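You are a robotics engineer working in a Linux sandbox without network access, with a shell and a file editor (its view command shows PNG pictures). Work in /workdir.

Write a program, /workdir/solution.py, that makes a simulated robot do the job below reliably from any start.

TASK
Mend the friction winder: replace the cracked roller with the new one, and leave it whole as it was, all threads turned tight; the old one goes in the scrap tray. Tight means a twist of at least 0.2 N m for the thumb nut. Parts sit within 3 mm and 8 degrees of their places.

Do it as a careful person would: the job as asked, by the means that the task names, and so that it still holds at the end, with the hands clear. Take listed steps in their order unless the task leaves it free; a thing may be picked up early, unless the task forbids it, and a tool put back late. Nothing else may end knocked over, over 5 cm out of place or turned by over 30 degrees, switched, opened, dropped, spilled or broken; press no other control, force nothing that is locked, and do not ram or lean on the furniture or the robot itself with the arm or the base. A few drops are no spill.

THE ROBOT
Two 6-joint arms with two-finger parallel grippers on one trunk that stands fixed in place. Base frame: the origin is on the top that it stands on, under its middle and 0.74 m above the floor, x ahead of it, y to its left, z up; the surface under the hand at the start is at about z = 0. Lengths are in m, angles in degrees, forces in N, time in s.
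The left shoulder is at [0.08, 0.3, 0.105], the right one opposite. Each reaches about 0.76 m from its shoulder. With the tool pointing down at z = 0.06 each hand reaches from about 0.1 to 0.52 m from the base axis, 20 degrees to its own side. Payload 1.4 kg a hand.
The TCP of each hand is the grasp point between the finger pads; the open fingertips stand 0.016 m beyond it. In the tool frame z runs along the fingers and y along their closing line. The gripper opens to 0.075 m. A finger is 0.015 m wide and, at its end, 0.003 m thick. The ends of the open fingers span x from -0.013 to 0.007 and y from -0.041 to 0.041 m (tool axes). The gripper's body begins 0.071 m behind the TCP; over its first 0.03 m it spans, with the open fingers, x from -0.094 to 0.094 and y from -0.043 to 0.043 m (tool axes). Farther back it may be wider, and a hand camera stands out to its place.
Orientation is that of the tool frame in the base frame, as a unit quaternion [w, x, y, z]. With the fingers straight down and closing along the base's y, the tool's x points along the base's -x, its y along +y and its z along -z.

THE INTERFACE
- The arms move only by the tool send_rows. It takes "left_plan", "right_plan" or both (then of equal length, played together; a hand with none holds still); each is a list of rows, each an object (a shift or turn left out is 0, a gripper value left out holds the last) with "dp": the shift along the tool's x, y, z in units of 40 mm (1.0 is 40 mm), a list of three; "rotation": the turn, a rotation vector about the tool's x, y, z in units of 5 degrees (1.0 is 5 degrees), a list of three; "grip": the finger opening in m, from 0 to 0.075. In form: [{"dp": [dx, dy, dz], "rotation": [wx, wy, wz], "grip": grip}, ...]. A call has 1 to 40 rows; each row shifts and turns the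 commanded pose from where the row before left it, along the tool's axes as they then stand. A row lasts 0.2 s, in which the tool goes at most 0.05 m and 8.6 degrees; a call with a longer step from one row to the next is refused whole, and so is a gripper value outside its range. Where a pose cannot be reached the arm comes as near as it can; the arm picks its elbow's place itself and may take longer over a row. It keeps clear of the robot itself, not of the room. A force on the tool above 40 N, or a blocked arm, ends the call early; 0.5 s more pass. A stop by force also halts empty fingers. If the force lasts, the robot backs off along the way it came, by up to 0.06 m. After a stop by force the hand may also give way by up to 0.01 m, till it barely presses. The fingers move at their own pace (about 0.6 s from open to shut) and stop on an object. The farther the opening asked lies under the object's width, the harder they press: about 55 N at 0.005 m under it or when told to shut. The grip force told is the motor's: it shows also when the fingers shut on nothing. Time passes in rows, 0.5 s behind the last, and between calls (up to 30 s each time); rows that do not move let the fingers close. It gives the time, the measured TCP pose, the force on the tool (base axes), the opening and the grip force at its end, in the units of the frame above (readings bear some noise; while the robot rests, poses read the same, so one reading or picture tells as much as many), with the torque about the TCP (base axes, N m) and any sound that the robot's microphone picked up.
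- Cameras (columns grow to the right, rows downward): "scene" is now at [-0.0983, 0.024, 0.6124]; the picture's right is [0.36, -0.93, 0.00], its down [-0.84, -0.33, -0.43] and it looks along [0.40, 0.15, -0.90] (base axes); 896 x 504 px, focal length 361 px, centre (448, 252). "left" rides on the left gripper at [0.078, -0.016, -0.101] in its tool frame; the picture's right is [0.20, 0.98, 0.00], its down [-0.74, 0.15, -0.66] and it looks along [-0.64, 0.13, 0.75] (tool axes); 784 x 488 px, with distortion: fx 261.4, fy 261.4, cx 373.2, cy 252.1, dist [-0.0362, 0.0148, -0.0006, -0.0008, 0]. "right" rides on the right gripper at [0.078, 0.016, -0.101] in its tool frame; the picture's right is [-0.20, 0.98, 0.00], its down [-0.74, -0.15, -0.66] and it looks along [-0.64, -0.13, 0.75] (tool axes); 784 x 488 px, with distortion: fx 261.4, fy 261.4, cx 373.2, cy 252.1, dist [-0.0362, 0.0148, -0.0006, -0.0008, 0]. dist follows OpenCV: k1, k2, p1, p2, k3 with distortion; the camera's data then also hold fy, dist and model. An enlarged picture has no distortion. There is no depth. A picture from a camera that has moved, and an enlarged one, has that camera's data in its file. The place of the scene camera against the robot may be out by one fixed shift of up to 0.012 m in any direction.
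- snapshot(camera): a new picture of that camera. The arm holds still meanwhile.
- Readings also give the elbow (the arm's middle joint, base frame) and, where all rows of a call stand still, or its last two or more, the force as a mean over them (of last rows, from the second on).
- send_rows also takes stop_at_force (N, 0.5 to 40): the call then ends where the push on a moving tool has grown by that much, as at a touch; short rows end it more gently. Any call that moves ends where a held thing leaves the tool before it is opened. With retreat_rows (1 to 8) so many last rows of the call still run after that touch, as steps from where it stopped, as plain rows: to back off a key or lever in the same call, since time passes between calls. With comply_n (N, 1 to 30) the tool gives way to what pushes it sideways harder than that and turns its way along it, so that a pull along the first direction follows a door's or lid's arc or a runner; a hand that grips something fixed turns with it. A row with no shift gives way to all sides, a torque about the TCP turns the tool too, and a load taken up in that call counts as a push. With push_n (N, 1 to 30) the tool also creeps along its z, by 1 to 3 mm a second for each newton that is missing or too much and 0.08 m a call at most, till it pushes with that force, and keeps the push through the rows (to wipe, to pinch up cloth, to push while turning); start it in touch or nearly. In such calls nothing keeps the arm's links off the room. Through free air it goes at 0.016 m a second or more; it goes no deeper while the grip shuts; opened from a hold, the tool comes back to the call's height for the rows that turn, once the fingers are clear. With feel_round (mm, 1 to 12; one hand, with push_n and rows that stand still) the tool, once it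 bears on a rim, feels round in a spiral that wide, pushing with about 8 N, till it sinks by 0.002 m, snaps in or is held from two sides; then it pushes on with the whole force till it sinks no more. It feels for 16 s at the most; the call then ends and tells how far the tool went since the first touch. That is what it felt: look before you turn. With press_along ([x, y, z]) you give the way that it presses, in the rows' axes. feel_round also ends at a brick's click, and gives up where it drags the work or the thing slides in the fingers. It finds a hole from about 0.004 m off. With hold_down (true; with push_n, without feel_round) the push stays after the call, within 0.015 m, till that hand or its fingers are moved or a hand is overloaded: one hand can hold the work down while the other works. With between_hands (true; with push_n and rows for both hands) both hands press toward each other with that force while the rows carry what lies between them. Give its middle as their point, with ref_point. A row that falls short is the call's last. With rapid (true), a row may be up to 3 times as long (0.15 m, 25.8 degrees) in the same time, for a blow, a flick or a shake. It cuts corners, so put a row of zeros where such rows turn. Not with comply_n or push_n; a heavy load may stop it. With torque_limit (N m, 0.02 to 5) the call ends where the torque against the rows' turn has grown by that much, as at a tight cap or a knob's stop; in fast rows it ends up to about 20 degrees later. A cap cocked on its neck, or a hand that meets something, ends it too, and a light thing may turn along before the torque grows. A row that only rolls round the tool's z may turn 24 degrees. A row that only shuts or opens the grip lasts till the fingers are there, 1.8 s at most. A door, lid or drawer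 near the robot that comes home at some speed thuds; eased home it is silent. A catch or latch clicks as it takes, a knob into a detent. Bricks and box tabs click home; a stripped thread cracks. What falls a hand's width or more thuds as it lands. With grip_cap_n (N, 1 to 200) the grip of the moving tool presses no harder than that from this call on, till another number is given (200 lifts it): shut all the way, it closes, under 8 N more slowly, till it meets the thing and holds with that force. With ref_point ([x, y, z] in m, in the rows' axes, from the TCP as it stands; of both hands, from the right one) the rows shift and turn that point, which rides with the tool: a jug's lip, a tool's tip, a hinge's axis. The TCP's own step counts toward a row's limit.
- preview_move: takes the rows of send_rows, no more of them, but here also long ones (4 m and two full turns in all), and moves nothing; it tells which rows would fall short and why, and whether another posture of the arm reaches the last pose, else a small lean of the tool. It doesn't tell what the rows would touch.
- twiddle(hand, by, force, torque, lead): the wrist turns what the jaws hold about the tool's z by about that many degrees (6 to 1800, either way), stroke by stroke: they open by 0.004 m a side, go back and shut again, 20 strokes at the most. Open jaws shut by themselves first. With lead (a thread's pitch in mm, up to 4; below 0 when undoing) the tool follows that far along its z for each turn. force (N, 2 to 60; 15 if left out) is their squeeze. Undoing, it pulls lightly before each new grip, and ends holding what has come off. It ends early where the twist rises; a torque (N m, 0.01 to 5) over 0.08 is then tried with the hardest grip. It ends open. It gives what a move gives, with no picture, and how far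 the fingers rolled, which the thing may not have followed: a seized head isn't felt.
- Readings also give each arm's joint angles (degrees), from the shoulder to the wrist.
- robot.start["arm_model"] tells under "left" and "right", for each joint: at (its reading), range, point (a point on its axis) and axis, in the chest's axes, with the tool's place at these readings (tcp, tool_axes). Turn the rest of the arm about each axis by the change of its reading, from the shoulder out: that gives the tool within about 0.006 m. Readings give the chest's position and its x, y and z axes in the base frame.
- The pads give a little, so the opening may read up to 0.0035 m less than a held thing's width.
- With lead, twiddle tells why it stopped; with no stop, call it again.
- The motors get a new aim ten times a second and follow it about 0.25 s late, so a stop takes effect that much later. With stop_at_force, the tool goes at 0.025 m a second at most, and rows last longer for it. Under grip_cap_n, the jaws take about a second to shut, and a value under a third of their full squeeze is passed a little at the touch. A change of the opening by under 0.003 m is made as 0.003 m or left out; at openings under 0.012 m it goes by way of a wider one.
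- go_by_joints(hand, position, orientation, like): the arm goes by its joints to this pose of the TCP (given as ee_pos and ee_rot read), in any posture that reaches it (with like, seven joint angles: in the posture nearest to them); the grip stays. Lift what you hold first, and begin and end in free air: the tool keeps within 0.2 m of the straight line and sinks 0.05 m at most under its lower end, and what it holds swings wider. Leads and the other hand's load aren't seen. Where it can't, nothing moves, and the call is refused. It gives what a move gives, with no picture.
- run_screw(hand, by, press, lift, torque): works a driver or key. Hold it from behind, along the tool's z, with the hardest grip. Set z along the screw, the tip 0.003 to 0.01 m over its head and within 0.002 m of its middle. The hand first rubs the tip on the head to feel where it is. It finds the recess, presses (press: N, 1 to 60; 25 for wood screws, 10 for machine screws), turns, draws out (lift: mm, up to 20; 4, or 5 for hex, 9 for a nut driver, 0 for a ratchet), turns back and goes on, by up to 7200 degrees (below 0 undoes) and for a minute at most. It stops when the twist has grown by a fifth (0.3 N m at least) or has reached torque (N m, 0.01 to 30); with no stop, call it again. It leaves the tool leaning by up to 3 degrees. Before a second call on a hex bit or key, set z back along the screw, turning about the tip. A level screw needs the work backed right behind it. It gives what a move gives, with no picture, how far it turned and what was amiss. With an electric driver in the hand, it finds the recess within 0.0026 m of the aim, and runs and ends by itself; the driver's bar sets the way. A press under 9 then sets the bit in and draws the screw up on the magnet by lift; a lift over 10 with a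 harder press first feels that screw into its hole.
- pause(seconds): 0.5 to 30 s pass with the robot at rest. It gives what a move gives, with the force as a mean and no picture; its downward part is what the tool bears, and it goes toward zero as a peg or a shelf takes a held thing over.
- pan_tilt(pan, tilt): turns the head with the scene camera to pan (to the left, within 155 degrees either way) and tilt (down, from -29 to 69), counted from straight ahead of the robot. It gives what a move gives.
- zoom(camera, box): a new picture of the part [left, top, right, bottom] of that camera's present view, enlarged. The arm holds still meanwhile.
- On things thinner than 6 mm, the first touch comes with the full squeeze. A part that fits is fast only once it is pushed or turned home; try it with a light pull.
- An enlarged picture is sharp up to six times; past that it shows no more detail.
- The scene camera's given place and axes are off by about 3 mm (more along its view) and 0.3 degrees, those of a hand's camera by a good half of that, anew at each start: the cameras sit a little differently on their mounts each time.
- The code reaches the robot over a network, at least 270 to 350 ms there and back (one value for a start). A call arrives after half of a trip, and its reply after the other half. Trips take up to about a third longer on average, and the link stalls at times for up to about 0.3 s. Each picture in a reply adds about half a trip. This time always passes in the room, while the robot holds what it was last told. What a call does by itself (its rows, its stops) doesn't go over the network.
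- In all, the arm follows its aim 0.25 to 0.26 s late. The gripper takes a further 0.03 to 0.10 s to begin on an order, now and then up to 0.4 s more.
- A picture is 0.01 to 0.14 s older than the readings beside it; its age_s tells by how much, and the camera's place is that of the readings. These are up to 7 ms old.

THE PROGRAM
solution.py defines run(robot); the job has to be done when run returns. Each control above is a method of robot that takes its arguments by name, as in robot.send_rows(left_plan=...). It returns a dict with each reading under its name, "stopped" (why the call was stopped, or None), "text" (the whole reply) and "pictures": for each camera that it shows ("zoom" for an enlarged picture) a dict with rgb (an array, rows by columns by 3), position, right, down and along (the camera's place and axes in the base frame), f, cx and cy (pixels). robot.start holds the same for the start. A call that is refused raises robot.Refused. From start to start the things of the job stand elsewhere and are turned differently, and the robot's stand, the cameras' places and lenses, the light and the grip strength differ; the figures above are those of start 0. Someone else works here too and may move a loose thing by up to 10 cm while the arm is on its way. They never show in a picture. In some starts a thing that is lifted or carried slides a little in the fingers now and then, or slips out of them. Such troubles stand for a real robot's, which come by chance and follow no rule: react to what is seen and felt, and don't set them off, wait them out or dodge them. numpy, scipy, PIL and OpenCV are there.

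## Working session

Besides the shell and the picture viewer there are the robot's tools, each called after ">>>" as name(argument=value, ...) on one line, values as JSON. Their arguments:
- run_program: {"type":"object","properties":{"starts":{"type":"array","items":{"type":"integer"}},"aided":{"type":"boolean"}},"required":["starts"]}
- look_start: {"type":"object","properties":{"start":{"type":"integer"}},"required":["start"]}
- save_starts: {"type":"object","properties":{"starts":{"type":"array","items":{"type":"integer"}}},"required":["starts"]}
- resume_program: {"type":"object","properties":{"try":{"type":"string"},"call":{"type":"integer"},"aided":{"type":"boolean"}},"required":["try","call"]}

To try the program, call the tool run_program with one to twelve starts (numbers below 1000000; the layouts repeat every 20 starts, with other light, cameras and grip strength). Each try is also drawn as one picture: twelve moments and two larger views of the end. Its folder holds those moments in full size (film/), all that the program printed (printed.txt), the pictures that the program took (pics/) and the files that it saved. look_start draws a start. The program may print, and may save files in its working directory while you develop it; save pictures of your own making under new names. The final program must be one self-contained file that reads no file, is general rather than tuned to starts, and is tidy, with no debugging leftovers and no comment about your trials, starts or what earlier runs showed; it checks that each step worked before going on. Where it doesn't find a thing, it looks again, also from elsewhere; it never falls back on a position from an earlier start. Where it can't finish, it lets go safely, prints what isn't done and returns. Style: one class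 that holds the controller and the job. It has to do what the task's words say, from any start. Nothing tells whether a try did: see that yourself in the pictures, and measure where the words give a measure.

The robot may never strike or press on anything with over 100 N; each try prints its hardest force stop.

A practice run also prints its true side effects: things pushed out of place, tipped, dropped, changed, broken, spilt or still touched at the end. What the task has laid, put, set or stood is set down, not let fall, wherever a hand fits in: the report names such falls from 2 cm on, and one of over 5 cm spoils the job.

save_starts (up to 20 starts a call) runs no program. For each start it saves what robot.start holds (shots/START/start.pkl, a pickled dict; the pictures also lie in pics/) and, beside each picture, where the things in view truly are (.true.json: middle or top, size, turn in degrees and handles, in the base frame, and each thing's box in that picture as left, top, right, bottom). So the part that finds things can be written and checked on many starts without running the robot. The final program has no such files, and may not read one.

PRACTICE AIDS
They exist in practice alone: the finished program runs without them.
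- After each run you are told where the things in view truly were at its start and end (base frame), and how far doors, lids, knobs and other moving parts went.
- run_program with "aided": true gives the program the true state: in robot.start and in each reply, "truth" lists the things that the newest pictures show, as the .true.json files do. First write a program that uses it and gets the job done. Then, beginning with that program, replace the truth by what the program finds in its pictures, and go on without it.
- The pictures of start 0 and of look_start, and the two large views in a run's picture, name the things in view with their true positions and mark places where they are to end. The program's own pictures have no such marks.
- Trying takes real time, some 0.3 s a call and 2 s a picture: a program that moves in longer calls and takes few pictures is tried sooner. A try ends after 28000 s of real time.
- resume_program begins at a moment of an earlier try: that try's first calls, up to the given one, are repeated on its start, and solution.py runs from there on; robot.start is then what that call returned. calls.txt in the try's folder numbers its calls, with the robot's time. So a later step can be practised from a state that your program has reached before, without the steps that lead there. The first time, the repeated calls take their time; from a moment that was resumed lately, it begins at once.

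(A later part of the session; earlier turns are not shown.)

```bash
cd /workdir; cat src/c_ctl.py src/d_move.py
```

```text
JOINTS = [0, 1, 3, 4, 5, 6]
# An arm's errors: its joints' zeros, its stand against the winder, its tool, and its joints' passing play.
ERROR_SPREAD = np.r_[[1.5, 1.5, 1.5, 3, 3, 3], [12, 12, 10, 0.8, 0.8, 1],
                     [1.5, 1.5, 1.5, 0.3, 0.3, 0.3], [0.1, 0.1, 0.1, 0.2, 0.2, 0.2]]
CREEP = np.r_[np.zeros(6), [0.15, 0.15, 0, 0, 0, 0.02], np.zeros(12)]
SIGHT_SPREAD = np.array([0.1, 0.1, 0.1, 0.06, 0.06, 0.06])
# The robot steers these two balls round the hand away from the axis of the arm's foot.
HAND_BALLS, BALL_RADII, FOOT_HEIGHT = [(101, -23, -84), (-25, -2, -44)], (72, 136), 96
SNUG = 0.12


class Mender:
    def __init__(self, robot):
        self.robot = robot
        self.hands = {name: self.new_hand(name) for name in ("left", "right")}
        self.hand = self.hands["left"]
        self.read(robot.start)
        for hand in self.hands.values():
            hand.command = hand.aim = hand.reading
        self.parts = {name: SimpleNamespace(**known, name=name, pose=known["seat"], state="seated")
                      for name, known in KINDS.items()}
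        vars(self.parts["new roller"]).update(pose=np.eye(4), state="lost")
        for name, (form, colour) in TRAYS.items():
            self.parts[name] = SimpleNamespace(shape=form, colour=colour, pose=np.eye(4), state="lost")
        self.tray = self.parts["scrap tray"]
        self.held = None
        self.winder = np.eye(4)
        self.head = self.head_error = np.eye(4)
        self.walls = np.zeros((0, 3))
        self.bare = self.field = None
        self.bound_for, self.failed, self.upset = np.eye(4), [], False

    # ------------------------------------------------------------ the arms' model

    def new_hand(self, name):
        start = self.robot.start
        model, chest = start["arm_model"][name], 1000 * np.array(start["chest position"])
        axes = np.array(model["axis"])[JOINTS]
        tool = frame(model["tool_axes"], chest + 1000 * np.array(model["tcp"]))
        camera = self.camera_pose(start["pictures"][name])
        mount = inv(frame(model["tool_axes"], 1000 * np.array(start[name + "_ee_pos"]))) @ camera
        return SimpleNamespace(
            name=name, zero=np.array(model["at"])[JOINTS], limits=np.array(model["range"])[JOINTS].T,
            points=chest + 1000 * np.array(model["point"])[JOINTS], axes=axes / norm(axes, axis=1)[:, None],
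            tool=tool, stated_mount=mount, mount=mount, errors=np.zeros(24),
            doubt=np.diag(ERROR_SPREAD ** 2), seen_at=np.zeros(6))

    @staticmethod
    def camera_pose(picture):
        return frame([picture["right"], picture["down"], picture["along"]], 1000 * np.array(picture["position"]))

    def chain(self, angles):
        """The tool's pose at these joint angles, and how it moves with each of them."""
        hand, matrix, points, axes = self.hand, np.eye(4), [], []
        for point, axis, angle in zip(hand.points, hand.axes, angles - hand.zero):
            points.append(place(matrix, point))
            axes.append(matrix[:3, :3] @ axis)
            joint = pose(turn=axis * angle)
            joint[:3, 3] = point - joint[:3, :3] @ point
            matrix = matrix @ joint
        matrix = matrix @ hand.tool
        return matrix, np.c_[np.radians(np.cross(axes, matrix[:3, 3] - np.array(points))), axes].T

    def solve(self, target, guess=None):
        """The joint angles that put the model's tool at target."""
        if guess is None:
            bearing = self.bearing(target)
            roll = wrapped(heading(target) - bearing)
            guess = np.array([bearing * self.hand.axes[0, 2], 5, 105, 70, 90, roll * self.hand.axes[5, 2]])
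        angles = np.array(guess, float)
        for _ in range(30):
            matrix, slopes = self.chain(angles)
            error = offset(matrix, target)
            if norm(error) < 0.01:
                return angles
            step = np.linalg.solve(slopes.T @ slopes + 1e-4 * np.eye(6), slopes.T @ error)
            angles += step * min(1.0, 20 / np.abs(step).max())
        return None

    def true_pose(self, reading=None):
        """Where the tool truly is when it reads so."""
        angles = self.solve(self.hand.reading if reading is None else reading, self.hand.angles)
        return self.pose_at(angles, self.hand.errors)

    def pose_at(self, angles, errors):
        return (pose(errors[6:9], errors[9:12]) @ self.chain(angles + errors[:6] + errors[18:])[0]
                @ pose(errors[12:15], errors[15:18]))

    def angles_for(self, target):
        """The joint readings at which the tool is truly at target, or None."""
        errors = self.hand.errors
        angles = self.solve(inv(pose(errors[6:9], errors[9:12])) @ target @ inv(pose(errors[12:15], errors[15:18])))
        return None if angles is None else angles - errors[:6] - errors[18:]

    def room(self, target):
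        """How far, with the tool at target, the joints stay off their ends and the hand off the arm's foot."""
        angles = self.angles_for(target)
        if angles is None:
            return -90.0
        balls = place(self.chain(angles)[0], HAND_BALLS) - (*self.hand.points[0, :2], FOOT_HEIGHT)
        balls[:, 2] = balls[:, 2].clip(0)
        low, high = self.hand.limits
        return min(*(angles - low), *(high - angles), *(norm(balls, axis=1) - BALL_RADII))

    def learn(self, reading, seen):
        """Updates the arm's errors (a Kalman step) from a true tool pose that the hand's camera gave."""
        hand = self.hand
        angles = self.solve(reading, hand.angles)
        kept = np.r_[np.ones(18), np.full(6, np.exp(-0.2 - np.abs(angles - hand.seen_at).max() / 30))]
        prior = errors = hand.errors * kept
        doubt = hand.doubt * np.outer(kept, kept) + np.diag(ERROR_SPREAD ** 2 * (1 - kept ** 2) + CREEP ** 2)
        for _ in range(3):
            expected = self.pose_at(angles, errors)
            slopes = np.array([offset(expected, self.pose_at(angles, tried)) / 0.01
                               for tried in errors + 0.01 * np.eye(24)]).T
            gain = doubt @ slopes.T @ inv(slopes @ doubt @ slopes.T + np.diag(SIGHT_SPREAD ** 2))
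            errors = prior + gain @ (offset(expected, seen) + slopes @ (errors - prior))
        hand.errors, hand.doubt, hand.seen_at = errors, doubt - gain @ slopes @ doubt, angles

    # ------------------------------------------------------------ moving

    def read(self, reply):
        for name, hand in self.hands.items():
            w, x, y, z = reply[name + "_ee_rot"]
            hand.reading = pose(1000 * np.array(reply[name + "_ee_pos"]),
                                Rotation.from_quat([x, y, z, w]).as_rotvec(degrees=True))
            hand.angles = np.array(reply[name + "_joint angles"])[JOINTS]
            hand.width = 1000 * reply[name + "_gripper_width"]
            hand.push, hand.twist = reply[name + "_ft_force"][2], reply[name + "_wrist_torque"][2]
        self.told = reply["text"]
        return reply

    def send(self, commands, grip=None, **options):
        """Leads the commanded pose through these poses, one row each. Returns why it stopped early."""
        hand = self.hand
        for done in range(0, len(commands), 40):
            batch = [hand.command] + commands[done:done + 40]
            steps = [twist(inv(before) @ after) for before, after in pairwise(batch)]
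            rows = [{"dp": (step[:3] / 40).tolist(), "rotation": (step[3:] / 5).tolist()} for step in steps]
            if grip is not None and done == 0:
                rows[0]["grip"] = float(np.clip(grip, 0, 75)) / 1000
            reply = self.read(self.robot.send_rows(**{hand.name + "_plan": rows}, **options))
            hand.command, hand.aim = batch[-1], hand.aim @ inv(batch[0]) @ batch[-1]
            stopped = reply["stopped"] or ("out of reach" if "out of reach" in self.told else None)
            if stopped:
                hand.command = hand.aim = hand.reading
            if self.held and hand.width < 0.6 * self.held.hold.width:
                part, self.held = self.held, None
                part.pose, part.state = self.true_pose() @ part.in_hand, "lost"
                raise RuntimeError(f"the {part.name} has left the fingers")
            if stopped:
                return stopped
        return None

    def command_for(self, target):
        """The command that has the tool truly at target."""
        angles = self.angles_for(target)
        if angles is None:
            raise RuntimeError("a pose is out of the arm's reach")
        return self.chain(angles)[0]

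    def lines(self, targets, stride):
        """The commands that take the tool along straight lines through these true poses."""
        commands = [self.hand.command]
        for target in targets:
            start = commands[-1]
            change = offset(start, self.command_for(target))
            count = int(np.ceil(max(norm(change[:3]) / stride, norm(change[3:]) / 8.2, 1e-6)))
            commands += [nudged(start, change * i / count) for i in range(1, count + 1)]
        return commands[1:]

    def strain(self, *targets, stride=4.0, **options):
        """Commands the tool through these poses, against whatever holds it back."""
        return self.send(self.lines(targets, stride), **options)

    def move(self, *targets, stride=25.0, **options):
        """Moves through free air."""
        self.arrive(self.strain(*targets, stride=stride, **options))

    def arrive(self, stopped):
        """Checks a free move. The soft joints end off the robot's aim, so the next command counts from the reading."""
        allowed = 15 * max(1, norm(self.reach(self.hand.reading)) / 380) ** 2
        if stopped or norm(self.lag()[:3]) > allowed or self.hand.push > 16:
            raise RuntimeError(f"the {self.hand.name} hand was held up: {stopped or 'it met something'}")
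        self.hand.command = self.hand.reading

    def settle(self, target, within):
        """Repeats a short move till the soft joints have got the tool there."""
        for _ in range(5):
            error = offset(self.true_pose(), target)
            if norm(error[:3] * (1, 1, 0.6)) < within and norm(error[3:]) < within:
                return
            self.move(target, stride=4.0)
        if norm(offset(self.true_pose(), target)[:3]) > within + 3:
            raise RuntimeError(f"something is in the {self.hand.name} hand's way")

    def lag(self):
        """How far the command lies beyond the tool: the joints press with about 0.8 N for each mm of it."""
        return offset(self.hand.reading, self.hand.command)

    def grip(self, width):
        self.send([self.hand.command] * 2, width)

    # ------------------------------------------------------------ planning

    def reach(self, at):
        """The way over the table from the arm's foot to this pose."""
        return at[:2, 3] - self.hand.points[0, :2]

    def bearing(self, at):
        return np.degrees(np.arctan2(*self.reach(at)[::-1]))

    def obstacles(self, *skipped):
        """The surfaces of all that the hand must keep off, ready for distance queries."""
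        return cKDTree(np.vstack([self.walls, STAND] + [
            place(part.pose, part.shape.fine_cloud) for part in self.parts.values()
            if part.state != "lost" and not any(part is other for other in (self.held, *skipped))]))

    @staticmethod
    def gap(obstacles, points):
        return min(30.0, obstacles.query(points, distance_upper_bound=30)[0].min())

    def ease(self, tool, hold, obstacles, rise):
        """How well the hand fits in at this pose and can go up from it: just about at SNUG, freely at 1."""
        points = place(tool, gripper_shape(round(hold.width + OPENING)).cloud)
        merit = min(1, self.gap(obstacles, points) / 10, 1 + (points[:, 2].min() - 0.4) / 3)
        for height in (0, rise):
            merit = min(merit, self.room(raised(tool, height)) / 5) if merit > SNUG else merit
        return merit

    def lifted(self, tool, height):
        """The tool's pose at this height: leant outward, or else righted or moved out, as far as the arm needs."""
        out = np.r_[self.reach(tool), 0] / norm(self.reach(tool))
        righting = swing(tool[:3, 2], (0, 0, -1))
        for shift, share, angle in product((0, 30, 60), (0, 0.5, 1), range(0, 60, 5)):
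            tried = nudged(raised(nudged(tool, np.r_[shift * out, share * righting]), height - tool[2, 3]),
                           np.r_[0, 0, 0, angle * np.cross(out, (0, 0, 1))])
            if self.room(tried) > 2:
                return tried
        raise RuntimeError(f"a place is out of the {self.hand.name} arm's reach")

    def route(self, start, target, height, bulge):
        """The tool's poses from over start to over target at this height, bulging ahead, away from the robot."""
        ends = [self.angles_for(self.lifted(end, height)) for end in (start, target)]
        count = 1 + int(max(np.abs(ends[1] - ends[0]).max() / 7.5, norm(offset(start, target)[:2]) / 16))
        return [pose((bulge * min(6 * share, 1, 6 - 6 * share), 0, 0))
                @ self.pose_at(ends[0] + share * (ends[1] - ends[0]), self.hand.errors)
                for share in np.linspace(0, 1, count + 1)]

    def travel(self, target, grip=None):
        """Goes up, across and down to target, by the shortest way that clears everything."""
        hand, start, obstacles = self.hand, self.true_pose(), self.obstacles()
        points = np.vstack([gripper_shape(round(width)).cloud[::2] for width in (hand.width, grip or hand.width)]
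                           + ([place(self.held.in_hand, self.held.shape.cloud)] if self.held else []))
        best = 3.0, None
        for rise, bulge in sorted(product(range(0, 170, 8), (0, 30, 60)), key=sum):
            path = self.route(start, target, max(start[2, 3], target[2, 3]) + rise, bulge)
            swept = np.vstack([place(tool, points) for tool in path])
            clear = min(self.gap(obstacles, swept), swept[:, 2].min())
            if clear > best[0] + 1 and all(self.room(tool) > 0.5 for tool in path):
                best = clear, path
            if best[0] >= 11:
                break
        if best[1] is None:
            raise RuntimeError("there is no clear way for the hand")
        self.move(*best[1], target, stride=30.0, grip=grip)

    def withdraw(self):
        """Takes the hand up and out to its own side, clear of the work and of the scene camera's view."""
        side = np.sign(self.hand.points[0, 1])
        self.move(self.lifted(self.true_pose(), self.true_pose()[2, 3] + 45))
        self.travel(self.lifted(downward((*(self.hand.points[0, :2] + (60, 230 * side)), 0), 75 * side), 170))
```

```bash
cd /workdir; cat src/e_see.py; cat src/z_dev.py; cat dev/y6.py
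```

```text
    # ------------------------------------------------------------ seeing

    def picture(self, camera, points=None, margin=10, least=200):
        """A picture without distortion, enlarged to show these world points."""
        whole = self.robot.start["pictures"][camera]
        size = np.array(whole["rgb"].shape[1::-1])
        low, high = 0 * size, size
        if points is not None:
            at = self.head_error @ self.head if camera == "scene" else self.true_pose() @ self.hand.mount
            lens = SimpleNamespace(pose=at, f=whole["f"], centre=(whole["cx"], whole["cy"]))
            spots = np.clip(pixels(lens, points), 0, size)
            half = np.minimum(np.maximum(np.ptp(spots, axis=0) / 2 + margin, size * least / size[0] / 2), size / 2)
            middle = np.clip((spots.min(0) + spots.max(0)) / 2, half, size - half)
            low, high = middle - half, middle + half
        shot = self.robot.zoom(camera=camera, box=[int(value) for value in (*low, *high)])["pictures"]["zoom"]
        view = SimpleNamespace(size=shot["rgb"].shape[1::-1], f=shot["f"], centre=np.array([shot["cx"], shot["cy"]]),
                               smooth=cv2.GaussianBlur(shot["rgb"].astype(np.float32), (0, 0), 0.8), maps={})
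        if camera == "scene":
            self.head = self.camera_pose(shot)
            view.pose, view.gripper = self.head_error @ self.head, []
        else:
            view.reading = self.camera_pose(shot) @ inv(self.hand.stated_mount)
            self.put_camera(view, self.true_pose(view.reading))
        return view

    def put_camera(self, view, tool):
        """Sets the hand's pose in one of its pictures, and with it that of what it holds."""
        view.tool, view.pose = tool, tool @ self.hand.mount
        view.gripper = [SimpleNamespace(shape=gripper_shape(round(self.hand.width)), pose=tool, margin=-0.8)]
        if self.held:
            self.held.pose = tool @ self.held.in_hand

    def hiding(self, view, things):
        """All else that may hide the things in a picture."""
        return view.gripper + [part for part in self.parts.values()
                               if part.state != "lost" and not any(part is thing for thing in things)]

    def find_fingers(self):
        """Measures where the hand's camera sits against the fingers."""
        hand, form = self.hand, gripper_shape(self.hand.width)
        view = self.picture(hand.name, place(self.true_pose(), np.vstack(form.hulls[0:4:2])), 35)
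        fit = search(view, [SimpleNamespace(shape=form, pose=view.tool)], [], view.tool,
                     np.array([2.5, 2.5, 2.5, 0.1, 0.1, 0.1]), draws=2000)
        if fit.score > 0.4:
            hand.mount = inv(pose(fit.change[:3], fit.change[3:])) @ hand.mount
        return fit.score > 0.4

    def take_bearings(self, rough=False):
        """Looks at the winder with the hand's camera and corrects the arm's model by it."""
        fixed = [part for part in self.parts.values() if part.state == "seated"]
        view = self.picture(self.hand.name, np.vstack([place(part.pose, part.shape.corners) for part in fixed]),
                            40 if rough else 8, 330)
        others = self.hiding(view, fixed)
        if rough:
            fit = search(view, fixed, others, view.tool, np.array([9, 9, 7, 3, 3, 3.0]), blur=9, draws=30000)
        else:
            fit = align(view, fixed, others, view.tool, np.array([2, 2, 2, 0.7, 0.7, 0.7]))
            if fit.score < 0.6:
                fit = search(view, fixed, others, view.tool, np.array([4, 4, 3, 1, 1, 1.5]))
        if fit.score > 0.5 and fit.count > 350 and (rough or norm(fit.change[:3]) < 8):
            self.put_camera(view, inv(fit.motion) @ view.tool)
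            self.learn(view.reading, view.tool)
            return True
        return False

    def check_winder(self):
        if not self.take_bearings():
            raise RuntimeError("the winder isn't where it was")

    def locate(self, part, spread=(4, 4, 1.5, 1, 1, 3)):
        """Looks for a part with the hand's camera near where it is expected."""
        view = self.picture(self.hand.name, place(part.pose, part.shape.corners), 45)
        pivot = pose(place(part.pose, part.shape.middle))
        fit = search(view, [part], self.hiding(view, [part]), pivot, np.array(spread, float), draws=4000)
        if fit.score > part.sure:
            part.pose = fit.motion @ part.pose
        return fit.score > part.sure

    def check_grasp(self):
        """Measures how the held part sits in the fingers."""
        part = self.held
        view = self.picture(self.hand.name, place(self.true_pose() @ part.in_hand, part.shape.corners), 25, 260)
        others, pivot = self.hiding(view, [part]), view.tool @ pose((0, 0, PAD))
        fit = align(view, [part], others, pivot, np.array([1.2, 0.8, 0.8, 0.7, 1.2, 0.7]))
        if fit.score < max(0.75, part.sure):
            wider = search(view, [part], others, pivot, np.array([max(4, part.shape.span / 18), 1, 4, 1.5, 8, 1.5]))
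            fit = wider if wider.score > fit.score + 0.08 else fit
        if fit.score > 0.4:
            part.pose = fit.motion @ part.pose
            part.in_hand = inv(view.tool) @ part.pose

    def survey(self):
        """Finds the winder, the scrap tray and the bare table with the scene camera."""
        found = None
        for pan, tilt in ((20, 55), (0, 62), (35, 48), (-20, 55)):
            self.read(self.robot.pan_tilt(pan=pan, tilt=tilt))
            if found is None and (found := self.find_winder("scene")) is not None:
                self.head_error = self.winder @ inv(found) @ self.head_error
            if found is not None and self.find_tray(self.tray, view := self.picture("scene")):
                break
        else:
            raise RuntimeError("the winder and the scrap tray weren't both found")
        red, blue, green = np.abs(tints(view))
        taken = cv2.morphologyEx(1 - ((red < 0.09) & (blue < 0.15) & (green < 0.5)).astype(np.uint8),
                                 cv2.MORPH_OPEN, np.ones((3, 3)))
        self.bare = CELL * cv2.distanceTransform(np.pad(1 - taken, 1), cv2.DIST_L2, 5)[1:-1, 1:-1]
        labels = cv2.connectedComponents(taken * (TABLE[..., 0] > self.winder[0, 3] + 80) * np.isfinite(red))[1]
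        tall = np.isin(labels, labels[-1][labels[-1] > 0]).astype(np.uint8)
        rim = TABLE[tall > cv2.erode(tall, np.ones((3, 3)))][::3]
        self.walls = np.vstack([rim + (0, 0, height) for height in range(0, 200, 10)])
        reach = norm(TABLE[..., :2] - self.hand.points[0, :2], axis=2)
        self.field = (cv2.dilate(tall, np.ones((15, 41))) == 0) & (reach < 560) & (cKDTree(STAND).query(TABLE)[0] > 50)

    def find_winder(self, camera):
        """Finds the winder by its teal plate and fits all of it to an enlarged picture. Returns that pose or None."""
        for patch in patches(showing(TEAL, self.picture(camera), 12), 50, 4000)[:3]:
            unseen = max(BASE.span - patch.sides[1], 0) / 2
            view = self.picture(camera, place(patch.pose, BASE.corners * (1.25 + unseen / 120)))
            fits = []
            for shift, turn in product((-unseen, 0, unseen) if unseen > 8 else [0], (0, 180)):
                guess = patch.pose @ upright((0, shift, 0), turn)
                things = [SimpleNamespace(shape=part.shape, pose=guess @ KINDS[name]["seat"])
                          for name, part in self.parts.items() if part.state == "seated"]
                fit = search(view, things, view.gripper, guess, np.array([6, 8, 7, 0.3, 0.3, 3]), keep=3)
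                fits.append((fit.score, fit.motion @ guess))
            score, found = max(fits, key=first)
            if score > 0.6:
                self.put_winder(upright((*found[:2, 3], 0), heading(found)))
                return found
        return None

    def put_winder(self, at):
        """Notes where the winder stands, and with it the seats and all that is on them."""
        self.winder = at
        for name, known in KINDS.items():
            part, seat = self.parts[name], at @ known["seat"]
            if self.on_peg(part):
                part.pose = seat @ inv(part.seat) @ part.pose
            part.seat = seat

    @staticmethod
    def find_tray(tray, view):
        """Finds a tray by its colour and size."""
        for patch in patches(showing(tray.colour, view, tray.shape.middle[2] + 2), 30, 4000):
            if 85 < patch.sides[0] < 135 and 105 < patch.sides[1] < 155:
                tray.pose, tray.state = patch.pose, "loose"
                return True
        return False

    @staticmethod
    def on_peg(part):
        """Whether the part is somewhere on its stud, pin or shaft."""
        x, y, z = part.pose[:3, 3] - part.seat[:3, 3]
        return np.hypot(x, y) < 6 and -5 < z < max(part.rise, 1)

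    def colour_of(self, part, view):
        """The cells of the TABLE grid toward which a picture shows the part's colour, known things left out."""
        mask = self.field & showing(part.colour, view)
        alike = [other for other in self.hiding(view, [part]) if getattr(other, "colour", PALE) == part.colour]
        mask[mask] = ~hidden(alike, view.pose[:3, 3], TABLE[mask])
        return mask

    @staticmethod
    def sightings(part, mask, near):
        """The poses of the patches of about the part's size, the nearest first."""
        likely = [patch.pose for patch in patches(mask, 12, 100) if 0.4 < patch.sides[1] / part.shape.span < 2.5]
        return sorted(likely, key=lambda at: norm(offset(at, near)[:2]))

    def identify(self, part, view, mask, seen):
        """Fits each way of lying to the part whose colour shows toward seen. Returns the best merit, score and pose."""
        eye, form = view.pose[:3, 3], part.shape
        ray, heights = (eye - seen[:3, 3]) / eye[2], np.arange(70.0)
        known = [other for other in self.parts.values() if other.state != "lost" and other is not part]
        floor = heights[hidden(known, eye, seen[:3, 3] + np.outer(heights, ray))].max(initial=0)
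        aside, turn = np.clip(form.span / 8, 4, 12), min(12, 800 / form.span)
        fits = []
        for way in part.lies:
            guess = upright((0, 0, 0), heading(seen)) @ way
            middle = place(guess, form.middle)
            centre = seen[:3, 3] + (floor + middle[2] - place(guess, form.corners)[:, 2].min()) * ray
            thing = SimpleNamespace(shape=form, pose=pose(centre - middle) @ guess)
            flat = pose(centre), (aside, aside, 3, 1, 1, turn), 0.0
            askew = pose(centre, swing((0, 0, 1), ray)), (aside, aside, 14, turn, turn, turn), 0.05
            for pivot, spread, handicap in (flat, askew):
                fit = search(view, [thing], view.gripper, pivot, np.array(spread), blur=9, draws=6000, keep=2)
                found = SimpleNamespace(shape=form, pose=fit.motion @ thing.pose)
                if fit.count > 40 and place(found.pose, form.corners)[:, 2].min() > -8:
                    fits.append((fit.score + standing_out(mask, eye, found) / 2 - handicap, fit.score, found.pose))
        return max(fits, key=first, default=(0, 0, None))

    def look_over(self, at, height):
        """A picture of this place from about this height, or from as near as the hand gets."""
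        ahead, obstacles = upright((*self.hand.points[0, :2], 0), max(-70, self.bearing(at))), self.obstacles()
        reach = np.clip(norm(self.reach(at)) + 30 - 0.47 * height, 180, 380)
        tools = [self.lifted(ahead @ upright((0, 0, 0), aside) @ downward((reach - back, 0, 0), 0), height + up)
                 for aside, up, back in product((0, 15, -15), (0, 40), (0, 30, 60))]
        try:
            self.travel(max(tools, key=lambda tool: self.gap(obstacles, place(tool, gripper_shape(75).cloud))), 75)
        except RuntimeError:
            self.get_free()
        self.take_bearings()
        view = self.picture(self.hand.name)
        self.find_tray(self.parts["spares tray"], view)
        return view

    def spot(self, part, near):
        """Looks closely at a place where the part may be, and finds out how it lies."""
        mask = self.colour_of(part, self.look_over(near, 100 + part.shape.span / 2.5))
        for at in self.sightings(part, mask, near)[:1]:
            around = 0.8 * part.shape.span * np.array(list(product((-1, 1), (-1, 1), [0])))
            merit, score, found = self.identify(part, self.picture(self.hand.name, at[:3, 3] + around), mask, at)
            if merit > 0.75 or score > 0.68:
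                part.pose, part.state, part.sure = found, "loose", min(part.sure, score - 0.15)
                return True
        return False

    def seek(self, part):
        """Looks for a lost part: on its peg if it was over it, then where it was last, then from other places."""
        last = part.pose
        if norm(offset(last, part.seat)[:2]) < 12:
            part.pose = part.seat
            if self.locate(part, (1, 1, 5, 1, 1, 3)):
                part.state = "loose"
                return
        round_about = [upright(self.hand.points[0], bearing) @ pose((330, 0, 0)) for bearing in (15, -35, -70, 45)]
        for at in [last, None] + round_about:
            if at is None:
                self.withdraw()
            view = self.picture("scene") if at is None else self.look_over(at, 190)
            if any(self.spot(part, seen) for seen in self.sightings(part, self.colour_of(part, view), last)[:3]):
                if norm(offset(last, part.pose)[:3]) < 8:
                    part.state = "found again"
                return
        raise RuntimeError(f"the {part.name} wasn't found")



# ======== development only
import pickle, os, time, traceback
np.set_printoptions(precision=2, suppress=True, linewidth=220)
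class Counter:
    def __init__(s, robot): s._r = robot; s.n = 0; s.start = robot.start; s.Refused = robot.Refused; s.truth = robot.start.get('truth'); s.last = None
    def __getattr__(s, name):
        f = getattr(s._r, name)
        def g(**kw):
            r = f(**kw); s.n += 1; s.last = r
            if r.get('truth'): s.truth = r['truth']
            return r
        return g
LOG = []
def _wrap(name):
    f = globals()[name]
    def g(view, *a, **k):
        _wrap.depth += 1
        try: r = f(view, *a, **k)
        finally: _wrap.depth -= 1
        if _wrap.depth == 0: LOG.append((name[0], getattr(view, 'index', -1), r))
        return r
    globals()[name] = g
_wrap.depth = 0; _wrap('align'); _wrap('search')
TRUE = {'cone': 'yarn cone', 'crank': 'winder crank', 'crank-end nut': 'thumb nut', 'cone-end nut': 'thumb nut', 'bar': 'bridge bar', 'base': 'winder base', 'wheel': 'drive wheel'}
def say(*a):
    with open('log.txt', 'a') as f: print(*a, file=f)
class Dev(Mender):
    def __init__(s, robot):
        s.views = []; s.depth = 0
        super().__init__(Counter(robot))
    def picture(s, camera, *a, **k):
        v = super().picture(camera, *a, **k); v.index = len(s.views)
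        cv2.imwrite('v%03d.png' % v.index, s.robot.last['pictures']['zoom']['rgb'][:, :, ::-1])
        d = {k: x for k, x in vars(v).items() if k not in ('smooth', 'gripper', 'maps')}
        s.views.append(dict(d, camera=camera, call=s.robot.n, width=s.hand.width, mount=s.hand.mount, angles=s.hand.angles, truth=s.robot.truth, held=s.held and s.held.name, winder=s.winder,
                            parts={n: (p.state, p.pose, getattr(p, 'in_hand', None)) for n, p in s.parts.items()}))
        return v
    def dump(s): pickle.dump(s.views, open('views.pkl', 'wb'))
    def checkpoint(s, name):
        st = {k: v for k, v in vars(s).items() if k not in ('robot', 'views')}
        st['parts'] = {n: SimpleNamespace(**{k: x for k, x in vars(p).items() if k != 'shape'}) for n, p in s.parts.items()}; st['held'] = s.held and s.held.name
        pickle.dump((st, {k: v for k, v in s.robot.start.items()}, s.robot.n), open('cp_%s.pkl' % name.replace(' ', '_'), 'wb')); say('CHECKPOINT', name, s.robot.n); s.dump()
    @classmethod
    def restore(cls, robot, path):
        st, start, n = pickle.load(open(path, 'rb')); s = cls.__new__(cls); vars(s).update(st); s.views = []
        for k, p in s.parts.items():
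            if k in KINDS: vars(p).update({**KINDS[k], 'seat': s.winder @ KINDS[k]['seat']})
            else: p.shape, p.colour = TRAYS[k]
        s.parts.setdefault('spares tray', SimpleNamespace(shape=TRAYS['spares tray'][0], colour=PALE, pose=np.eye(4), state='lost')); s.failed = []; s.upset = False; s.bound_for = np.eye(4)
        s.held = s.held and s.parts[s.held]; s.tray = s.parts['scrap tray']
        s.robot = Counter(robot); s.robot.start = start; s.robot.n = n
        return s
    def things(s):
        t = s.robot.truth or []; return t['things'] if isinstance(t, dict) else t
    def true(s, name):
        return [(np.array(o['centre']) * 1000, o['yaw'], o['tilt']) for o in s.things() if o['name'] == TRUE.get(name, name)]
    def against(s, part):
        """estimate minus truth, both against the winder"""
        b = s.true('base'); t = s.true(part.name)
        if b: s.last_base = b
        b = getattr(s, 'last_base', None)
        if not (b and t): return ''
        W = upright((*b[0][0][:2], 0), b[0][1] + 90); c = part.shape.corners; mid = place(inv(s.winder) @ part.pose, (c.min(0) + c.max(0)) / 2)
        e = min(t, key=lambda o: norm(place(inv(W), o[0]) - mid))
        return 'est %s lean %.1f err %s true tilt %s' % (mid.round(1), lean(part.pose), (mid - place(inv(W), e[0])).round(1), e[2])
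    def extra(s):
        return [l for l in s.told.split('\n') if not l.startswith(('clock', 'left_', 'right_', 'chest', 'head', 'left joints allow', 'right joints allow'))] or ''
    def send(s, commands, grip=None, **k):
        try: return super().send(commands, grip, **k)
        finally:
            h = s.hand; t = inv(s.winder) @ s.true_pose(); r = s.robot.last
            say('      . %d t%.0f n%d' % (s.robot.n, r['clock'], len(commands)), t[:3, 3].round(1), 'y%.1f l%.1f' % (heading(t), 180 - lean(t)), 'lag', s.lag().round(1), 'Fz %.0f Tz %.2f w%.1f' % (r[h.name + '_ft_force'][2], h.twist, h.width), s.extra())
def _trace(name):
    f = getattr(Mender, name)
    def g(s, *a, **k):
        names = [x.name for x in a if hasattr(x, 'name')]; del LOG[:]; looks = name in ('take_bearings', 'locate', 'check_grasp', 'find_fingers', 'find_winder', 'find_tray')
        if not looks: say(' ' * s.depth + name, *names)
        s.depth += 1; t0 = time.time()
        try: r = f(s, *a, **k)
        except RuntimeError as e:
            if not getattr(e, 'said', 0): say('MISHAP', e); e.said = 1
            raise
        finally: s.depth -= 1
        if name == 'identify':
            p = a[0]; sc = np.array([x.score for _, _, x in LOG]).reshape(-1, 2); k = np.argsort(-sc.max(1))[:4]
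            if r[2] is not None: say(' ' * s.depth + '-> v%d merit %.2f score %.2f' % (a[1].index, r[0], r[1]), ['%d(l%.0f) %.2f/%.2f' % (i, lean(p.lies[i]), *sc[i]) for i in k], s.against(SimpleNamespace(name=p.name, shape=p.shape, pose=r[2])), '%.0fs' % (time.time() - t0))
            s.views[-1].update(what=(name, p.name), seen=a[3], best=r, base=getattr(s, 'last_base', None))
        if looks:
            part = s.held if name == 'check_grasp' else a[0] if name in ('locate', 'spot') else None
            say(' ' * s.depth + name, *names, r if isinstance(r, bool) else '', *['%s v%d %.2f n%d %s' % (n, i, x.score, x.count, x.change.round(1)) for n, i, x in LOG], s.against(part) if part else '')
            if s.views: s.views[-1]['fits'] = [(n, x) for n, i, x in LOG]; s.views[-1]['what'] = (name, part and part.name)
        return r
    setattr(Dev, name, g)
for _n in ('take_bearings locate check_grasp find_fingers find_winder survey reach_for draw_off unscrew screw_on tighten park scrap set_down put_on fit lower comes_off recover seek spot press_home fetch identify feel line_up get_oriented').split():
    if hasattr(Mender, _n): _trace(_n)
def _tray(s, tray, view):
    r = Mender.find_tray(tray, view); say(' ' * s.depth + 'find_tray', tray is s.tray, r, 'v%d' % view.index, tray.pose[:2, 3].round(), round(heading(tray.pose))); return r
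Dev.find_tray = _tray
def run(robot):
    m=Dev(robot); persist=m.persist; n=[0]
    def noting(step,*a,**k):
        persist(step,*a,**k); m.checkpoint('%02d'%n[0]); n[0]+=1
    object.__setattr__(m,'_p',None); Dev.persist=lambda s,*a,**k: noting(*a,**k)
    try: m.mend()
    except Exception: say(traceback.format_exc()); print(traceback.format_exc()[-300:])
    finally: m.dump()
```

```bash
cd /workdir; sed -n 1,260p src/f_job.py
```

```text
    # ------------------------------------------------------------ taking hold and letting go

    @staticmethod
    def grasp_of(hold, spin, tilt=0):
        """A tool pose in the part's axes that has the fingertips at the hold's contact point."""
        return hold.axes @ downward((0, 0, 0), spin, hold.tilt + tilt) @ pose((0, 0, -PAD))

    @staticmethod
    def seats(part):
        """The poses in which the part may sit on the winder."""
        turns = range(0, 360, 15) if len(part.holds[0].spins) > 2 else [0]
        return [part.seat @ pose(turn=(0, 0, angle)) for angle in turns]

    @staticmethod
    def handy(part, hold, in_hand):
        """Whether the part, held so, can be put on the winder."""
        return (hold is part.holds[0] and 180 - lean(in_hand) < part.slant
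                and norm(place(in_hand, hold.contact) - (0, 0, PAD)) < 8)

    def askew(self, tool):
        """How far the hand is turned away from the arm's own direction."""
        return abs(wrapped(heading(tool) - self.bearing(tool)))

    def misses(self, tool):
        """How often the way to about this pose has ended in a mishap."""
        changes = [offset(tool, failed) for failed in self.failed]
        return sum(norm(change[:3]) < 30 and norm(change[3:]) < 18 for change in changes)

    def grasps(self, part):
        """The ways to take the part as it lies, the handiest first, each as its cost, its hold and the tool's pose."""
        found, itself = [], cKDTree(part.shape.cloud)
        asides = [0] if self.on_peg(part) else [0, 5, -5]
        for rank, hold in enumerate(part.holds):
            for spin, tilt in product(hold.spins, range(-180, 180, 10)):
                grasp = self.grasp_of(hold, spin, tilt)
                tool = part.pose @ grasp
                if (lean(tool) > 133 and abs(tool[2, 1]) < 0.55
                        and self.gap(itself, place(grasp, gripper_shape(round(hold.width + OPENING)).cloud)) > 3):
                    cost = hold.cost + rank / 10 + (tilt / 60) ** 2 + (not self.handy(part, hold, inv(grasp)))
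                    cost += 2 * self.misses(tool) + self.askew(tool) / 1e4
                    found += [(cost + abs(aside) / 10, hold, grasp @ pose((0, aside, 0))) for aside in asides]
        return sorted(found, key=first)

    def choose_grasp(self, part, goals):
        """The handiest grasp that leaves the hand room, both where the part is and at one of the goals."""
        obstacles, best = self.obstacles(part), (-np.inf, None, None)
        for cost, hold, grasp in self.grasps(part):
            if best[0] >= 1 - cost:
                break
            merit = self.ease(part.pose @ grasp, hold, obstacles, part.rise + 10 if self.on_peg(part) else 15)
            if goals and merit > max(SNUG, best[0] + cost) and self.handy(part, hold, inv(grasp)):
                merit = min(merit, self.choose_goal(hold, inv(grasp), goals, obstacles, part.rise + 10)[0])
            if merit > SNUG:
                best = max(best, (merit - cost, hold, grasp), key=first)
        if best[1] is None:
            raise RuntimeError(f"the hand can't get at the {part.name}")
        part.hold = best[1]
        return best[2]

    def choose_goal(self, hold, in_hand, goals, obstacles, rise):
        """The ease and the pose of the goal at which the hand, holding a part so, is best off."""
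        best = -np.inf, None
        for goal in sorted(goals, key=lambda goal: self.askew(goal @ inv(in_hand))):
            tool = goal @ inv(in_hand)
            best = max(best, (self.ease(tool, hold, obstacles, rise) - 0.3 * self.misses(tool), goal), key=first)
            if best[0] >= 1:
                break
        return best

    def yaw(self):
        """The tool's heading, within half a turn of the arm's."""
        tool = self.true_pose()
        return self.bearing(tool) + wrapped(heading(tool) - self.bearing(tool))

    def hover(self, part, tool):
        """The tool's pose raised till the fingertips are above the part."""
        return self.lifted(tool, max(tool[2, 3] + 25, place(part.pose, part.shape.corners)[:, 2].max() + 28))

    def reach_for(self, part, grasp):
        """Puts the open fingers round the part."""
        self.bound_for = part.pose @ grasp
        self.travel(self.hover(part, self.bound_for), part.hold.width + OPENING)
        if self.on_peg(part):
            self.check_winder()
        else:
            self.take_bearings()
        if part.state != "seated" and not self.locate(part) and part.state != "found again":
            part.state = "lost"
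            raise RuntimeError(f"the {part.name} isn't where it was")
        self.move(self.hover(part, part.pose @ grasp), raised(part.pose @ grasp, 8), stride=12.0)
        self.settle(part.pose @ grasp, 1.0)

    def close_on(self, part):
        self.grip(0)
        if abs(self.hand.width - part.hold.width) > 4:
            self.grip(part.hold.width + OPENING)
            part.state = "loose"
            raise RuntimeError(f"the fingers didn't get the {part.name}")
        part.in_hand = inv(self.true_pose()) @ part.pose
        part.in_hand[1, 3] -= place(part.in_hand, part.hold.contact)[1]
        part.state, self.held = "held", part

    def let_go(self):
        """Takes the strain off the held part and opens the fingers."""
        part, tool = self.held, self.true_pose()
        part.pose, part.state, self.held = tool @ part.in_hand, "loose", None
        self.strain(tool)
        self.grip(part.hold.width + OPENING)

    def back_off(self, part):
        self.move(raised(self.true_pose(), 12), self.hover(part, self.true_pose()), stride=12.0)

    def lower(self, target, push=5.5):
        """Lets the tool down to target till it presses by push (mm of lag). Returns how far short it stays."""
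        aim = self.true_pose()[2, 3] - target[2, 3]
        while aim > -push - 3 and self.lag()[2] > -push:
            aim -= 4
            self.strain(raised(target, aim), stride=2.0)
        return self.true_pose()[2, 3] - target[2, 3]

    def feel(self, tool):
        """Taps the held part round about on what it stands on till it sinks. Returns the tool's goal from there."""
        top = self.true_pose()[2, 3]
        for tap in range(1, 17):
            aside = (0.5 + 0.7 * np.sqrt(tap)) * np.array([np.cos(2.4 * tap), np.sin(2.4 * tap)])
            aim = nudged(tool, np.r_[aside, top - tool[2, 3], 0, 0, 1.5 * np.sin(1.7 * tap)])
            here = self.true_pose()
            self.strain(raised(here, top + 4 - here[2, 3]), raised(aim, 4), raised(aim, -7), stride=5.0)
            here = self.true_pose()
            if here[2, 3] < top - 2:
                return nudged(tool, offset(tool, here) * (1, 1, 0, 0, 0, 1))
            top = max(top, here[2, 3])
        return None

    def press_home(self):
        """Pushes the held part down on its peg till it has snapped home, or harder than any such fit takes."""
        tool = self.true_pose()
        for depth in range(8, 75, 4):
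            snapped = "snap" in self.told
            if self.strain(raised(tool, -depth), stride=2.5) or snapped or self.hand.push > 29:
                break
        self.strain(raised(tool, self.true_pose()[2, 3] - tool[2, 3]))

    def draw_off(self, part):
        """Draws the held part straight up till it is clear of its peg."""
        seated = upright(part.seat[:3, 3], heading(self.true_pose() @ part.in_hand)) @ inv(part.in_hand)
        aim = self.true_pose()[2, 3] - seated[2, 3]
        while self.true_pose()[2, 3] - seated[2, 3] < part.rise + 5:
            if self.lag()[2] > 34:
                self.strain(seated)
                raise RuntimeError(f"the {part.name} doesn't come off")
            aim += 5
            self.strain(raised(seated, aim), stride=2.5)
        self.move(self.true_pose())
        self.take_bearings()

    # ------------------------------------------------------------ the nuts

    def stroke_ends(self, nut):
        """The tool's least and greatest yaw between which it can turn the nut."""
        middle = 15 * round(self.bearing(nut.seat) / 15)
        ends = [middle, middle]
        for _ in range(6):
            for end, step in enumerate((-15, 15)):
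                tool = upright(nut.seat[:3, 3]) @ self.grasp_of(nut.hold, ends[end] + step)
                if min(self.room(tool), self.room(raised(tool, nut.rise + 8))) > 1.5:
                    ends[end] += step
        if ends[1] - ends[0] < 45:
            raise RuntimeError(f"the {nut.name} is out of reach")
        return ends

    @staticmethod
    def winding(nut, tool, angle, step=8.0, lead=True):
        """The tool's poses as it turns by angle about the nut's stud, following the thread."""
        axis = pose(nut.seat[:3, 3])
        return [axis @ upright((0, 0, lead * PITCH * turn / 360), turn) @ inv(axis) @ tool
                for turn in np.linspace(0, angle, 1 + int(np.ceil(abs(angle) / step)))[1:]]

    def comes_off(self):
        """Tries the held nut with a light pull; if it is fast, the hand goes back."""
        tool = self.true_pose()
        for aim in range(9, 22, 3):
            self.strain(raised(tool, aim))
            if self.true_pose()[2, 3] > tool[2, 3] + 3:
                return True
            if self.hand.push < -6.5:
                break
        self.strain(tool)
        return False

    def regrip(self, nut, yaw, height):
        """Opens, swings to this yaw well above the bar and takes the nut anew, which stands so high over its seat."""
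        self.let_go()
        nut.pose = raised(nut.seat, height)
        tool = upright(nut.pose[:3, 3]) @ self.grasp_of(nut.hold, yaw)
        path = self.winding(nut, raised(tool, 10), self.yaw() - yaw, 15.0, False)[::-1] + [raised(tool, 7)]
        self.arrive(self.send([self.command_for(at) for at in path[:1] + path + [tool] * 2], rapid=True))
        self.check_winder()
        self.settle(tool, 1.1)
        self.close_on(nut)

    def unscrew(self, nut):
        low, high = self.stroke_ends(nut)
        self.reach_for(nut, pose(turn=(0, 0, -heading(nut.pose))) @ self.grasp_of(nut.hold, low))
        self.close_on(nut)
        height = max(0.0, nut.pose[2, 3] - nut.seat[2, 3])
        for _ in range(int(12 * 360 / (high - low))):
            self.strain(*self.winding(nut, self.true_pose(), high - low))
            height = min(height + PITCH * (high - low) / 360, THREAD)
            if height > THREAD - 1.3 and self.comes_off():
                return
            self.regrip(nut, low, height)
        raise RuntimeError(f"the {nut.name} doesn't come off")

    def screw_on(self, nut):
        low, high = self.stroke_ends(nut)
        for attempt in range(5):
            tool = self.line_up(nut, upright(nut.seat[:3, 3], high - heading(inv(nut.in_hand))))
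            if self.lower(tool) > THREAD + 1.3 or attempt % 2:
                self.feel(tool)
            self.strain(*self.winding(nut, raised(self.true_pose(), -5), low - high))
            if not self.comes_off():
                break
        else:
            raise RuntimeError(f"the {nut.name} doesn't take its thread")
        height, running = THREAD - PITCH * (high - low) / 360, []
        for _ in range(int(12 * 360 / (high - low))):
            self.regrip(nut, high, height)
            if self.strain(*self.winding(nut, self.true_pose(), low - high), torque_limit=0.22):
                if self.tighten(nut, low, np.median(running or [0.05])):
                    return
            else:
                running.append(self.hand.twist)
            height = max(height - PITCH * (high - low) / 360, 0)
        raise RuntimeError(f"the {nut.name} doesn't come tight")

    def tighten(self, nut, low, running):
        """Turns the nut on in small steps, as far as yaw low, till its twist is well over what is asked."""
        firm = 0
        for tool in self.winding(nut, self.true_pose(), min(low - 5 - self.yaw(), -3), 2.5):
            self.strain(tool)
            firm += self.hand.twist - running > TWIST
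            if firm == 2:
                return True
        return False

    # ------------------------------------------------------------ the steps

    def pick(self, part, goals=()):
        """Gets the part into the hand, off the winder or off the table."""
        if part.state == "lost":
            self.seek(part)
        if part is not self.held:
            on_peg = self.on_peg(part)
            if on_peg and part.shape is NUT:
                self.unscrew(part)
            else:
                self.reach_for(part, self.choose_grasp(part, goals))
                self.close_on(part)
            if on_peg:
```

```bash
cd /workdir; sed -n 260,500p src/f_job.py
```

```text
            if on_peg:
                self.draw_off(part)
            else:
                self.move(raised(self.true_pose(), 15), stride=8.0)
        self.check_grasp()

    @staticmethod
    def laid(part):
        """The held part's pose on the table: at rest, or as near to that as the hand can lean."""
        turn = swing((part.hold.rest @ inv(part.in_hand))[:3, 2], (0, 0, -1))
        at = pose(turn=turn * (1 - 38 / max(38, norm(turn)))) @ part.hold.rest
        fingers = place(at @ inv(part.in_hand), gripper_shape(round(part.hold.width + OPENING)).corners)
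        return raised(at, -min(*place(at, part.shape.corners)[:, 2], *(fingers[:, 2] - 0.5)))

    def spots(self, part, obstacles):
        """Places of bare table, near the seat and within easy reach first, each with the poses that fit there."""
        points = TABLE[::7, ::7][self.bare[::7, ::7] > 24]
        turns = [upright((0, 0, 0), yaw) @ self.laid(part) for yaw in range(0, 360, 15)]
        outline = part.shape.cloud[::4]
        awkward = (abs(norm(points[:, :2] - self.hand.points[0, :2], axis=1) - 295) - 85).clip(0)
        for point in points[np.argsort(norm(points - part.seat[:3, 3], axis=1) + 3 * awkward)]:
            poses = [pose(point) @ turn for turn in turns]
            poses = [at for at in poses if self.bare[cells(place(at, outline))].min() > 14]
            poses = [at for at in poses if self.gap(obstacles, place(at, outline)) > 28]
            if part.hold is not part.holds[0]:
                poses = [at for at in poses if self.within_reach(part.holds[0], at)]
            if poses:
                yield poses

    def within_reach(self, hold, at):
        """Whether the arm can take a part in this hold after it has been set down so."""
        rest = upright(at[:3, 3], heading(at)) @ hold.rest
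        return any(self.room(rest @ self.grasp_of(hold, spin)) > 10 for spin in hold.spins)

    def park(self, part):
        """Takes the part and sets it down on bare table."""
        self.pick(part)
        obstacles, best = self.obstacles(), (SNUG, None)
        for tried, poses in enumerate(self.spots(part, obstacles), 1):
            best = max(best, self.choose_goal(part.hold, part.in_hand, poses, obstacles, 30), key=first)
            if best[0] > max(SNUG, 1 - tried / 200):
                break
        if best[1] is None:
            raise RuntimeError(f"there is no place to put the {part.name}")
        self.bound_for = best[1] @ inv(part.in_hand)
        self.travel(raised(self.bound_for, 16))
        self.check_grasp()
        self.set_down(part, best[1])

    def set_down(self, part, goal):
        """Lets the held part down till it stands, lets go and looks how it has come to lie."""
        self.move(raised(goal @ inv(part.in_hand), 9), stride=8.0)
        self.settle(raised(goal @ inv(part.in_hand), 7), 2.0)
        if self.lower(goal @ inv(part.in_hand), 4.0) > 8:
            self.bare[norm(TABLE[..., :2] - goal[:2, 3], axis=2) < 60] = 0
            raise RuntimeError(f"something lies where the {part.name} was to go")
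        self.let_go()
        part.pose = raised(part.pose, goal[2, 3] - part.pose[2, 3])
        self.back_off(part)
        if lean(goal @ inv(part.hold.rest)) > 3 or not self.locate(part, (3, 3, 0.7, 1, 1, 3)):
            self.spot(part, part.pose)

    def in_tray(self, part):
        return part is not self.held and np.abs(place(inv(self.tray.pose) @ part.pose, part.shape.middle)).max() < 48

    def scrap(self, roller):
        """Takes the cracked roller off its pin and lays it in the scrap tray."""
        if roller.state == "lost":
            self.seek(roller)
        if self.in_tray(roller):
            return
        self.pick(roller)
        tray = self.tray
        for height in (100, 75):
            self.travel(self.lifted(downward(tray.pose[:3, 3], self.bearing(tray.pose)), height))
            if not self.find_tray(tray, self.picture(self.hand.name)):
                tray.state = "lost"
                raise RuntimeError("the scrap tray isn't where it was")
        self.check_grasp()
        goal = self.lifted(downward(tray.pose[:3, 3], self.bearing(tray.pose)), 40) @ roller.in_hand
        goal[:2, 3] += tray.pose[:2, 3] - place(goal, roller.shape.middle)[:2]
        goal[2, 3] += TRAY_FLOOR - place(goal, roller.shape.corners)[:, 2].min()
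        self.move(self.lifted(goal @ inv(roller.in_hand), 70))
        self.set_down(roller, goal)
        self.find_tray(tray, self.picture(self.hand.name))
        if not self.in_tray(roller):
            raise RuntimeError("the cracked roller isn't in the scrap tray")

    def fetch(self, part):
        """Gets the part into the hand so that it can go on the winder, setting it down anew till it is righted."""
        for _ in range(5):
            self.pick(part, self.seats(part))
            if self.handy(part, part.hold, part.in_hand):
                return
            self.park(part)
        raise RuntimeError(f"the {part.name} can't be righted")

    def line_up(self, part, goal):
        """Brings the held part just over its peg. Returns the tool's pose that has it at goal."""
        self.travel(raised(goal @ inv(part.in_hand), part.rise + 9))
        self.check_winder()
        self.check_grasp()
        tool = goal @ inv(part.in_hand)
        self.settle(raised(tool, part.rise + 3), 0.6)
        return tool

    def put_on(self, part, goal, within):
        """Lowers the held part over its peg till it stands within so much of goal."""
        for _ in range(4):
            tool = self.line_up(part, goal)
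            for _ in range(4):
                if self.lower(tool) < within:
                    return
                tool = self.feel(tool)
                if tool is None:
                    break
            self.draw_off(part)
        raise RuntimeError(f"the {part.name} doesn't go on")

    def fit(self, part):
        """Puts the part in its place on the winder and makes it fast."""
        self.fetch(part)
        if part.shape is NUT:
            self.screw_on(part)
        else:
            goal = self.choose_goal(part.hold, part.in_hand, self.seats(part), self.obstacles(), part.rise + 10)[1]
            pushed = part.name in ("cone", "crank")
            self.put_on(part, goal, part.rise - 4 if pushed else 2.5)
            if pushed:
                self.press_home()
        self.let_go()
        self.back_off(part)
        self.take_bearings()
        part.pose = raised(part.seat, max(0, part.pose[2, 3] - part.seat[2, 3]))
        self.locate(part, (1, 1, 3, 1, 1, 3))
        if part.pose[2, 3] - part.seat[2, 3] > 2.5:
            raise RuntimeError(f"the {part.name} doesn't sit home")
        part.pose, part.state = part.seat, "seated"

    # ------------------------------------------------------------ the job

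    def look_down(self, shift=(0, 60), turn=10):
        """Takes the hand to a place from which its camera sees the whole winder."""
        at = pose(self.winder[:3, 3] + (*shift, 0))
        self.travel(self.lifted(downward(at[:3, 3], self.bearing(at) + turn), 170), None if self.held else 50)

    def get_oriented(self):
        """Finds the things with the scene camera, then learns the arm's errors from a few looks at the winder."""
        for _ in range(3):
            self.withdraw()
            self.survey()
            self.hand.doubt[6:12, 6:12] += np.diag(ERROR_SPREAD[6:12] ** 2)
            looks = 0
            for shift, turn in (((25, 110), -25), ((0, 60), 10), ((0, 0), -45)):
                self.look_down(shift, turn)
                if self.hand.mount is self.hand.stated_mount:
                    self.find_fingers()
                looks += self.take_bearings(rough=looks < 2)
            if looks >= 2:
                return
        raise RuntimeError("the hand's camera doesn't find the winder")

    def get_free(self):
        """Takes all strain off the hand and lifts it. A part that is still on its peg is left there."""
        self.hand.command = self.hand.aim
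        if self.held:
            self.held.pose = self.true_pose() @ self.held.in_hand
            if self.on_peg(self.held):
                self.let_go()
        tool = self.true_pose()
        self.strain(raised(tool, 10), self.lifted(tool, tool[2, 3] + 45), stride=12.0)
        self.hand.command = self.hand.reading

    def recover(self):
        """Gets the hand free after a mishap and makes sure where the winder stands."""
        self.failed.append(self.bound_for)
        self.get_free()
        self.look_down()
        if self.tray.state == "lost" or not (self.take_bearings() or self.find_winder(self.hand.name) is not None):
            self.get_oriented()

    def persist(self, step, *parts, recover=None):
        """Does a step, beginning it anew after a mishap."""
        for _ in range(8):
            try:
                if self.upset:
                    (recover or self.recover)()
                    self.upset = False
                return step(*parts)
            except (RuntimeError, self.robot.Refused) as trouble:
                print(f"Mishap: {trouble}.")
                self.upset = True
        raise RuntimeError("the same step failed again and again")

    def prepare(self):
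        """Gets the right hand out of the way and finds the work. The search for the new roller begins at the winder."""
        self.hand = self.hands["right"]
        self.persist(self.withdraw, recover=self.get_free)
        self.hand = self.hands["left"]
        self.persist(self.get_oriented, recover=self.get_free)
        self.parts["new roller"].pose = self.winder

    def finish(self):
        """Sets down what the hand may still hold and takes it clear of the work."""
        if self.held:
            self.park(self.held)
        self.withdraw()

    def mend(self):
        """Takes the winder apart down to its roller, changes that, and builds it up again."""
        above = ["cone", "crank", "crank-end nut", "cone-end nut", "bar"]
        steps = ([("take off", self.park, name) for name in above] + [("scrap", self.scrap, "cracked roller")]
                 + [("fit", self.fit, name) for name in ["new roller"] + above[::-1]])
        try:
            self.prepare()
            while steps:
                _, step, name = steps[0]
                self.persist(step, self.parts[name])
                del steps[0]
            print("The winder is mended.")
        except RuntimeError as trouble:
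            print(f"Giving up, as {trouble}. Not done:", ", ".join(f"{verb} the {name}" for verb, _, name in steps))
        try:
            self.persist(self.finish, recover=self.get_free)
        except RuntimeError:
            print("Not done: take the hand clear of the work")


def run(robot):
    Mender(robot).mend()
```

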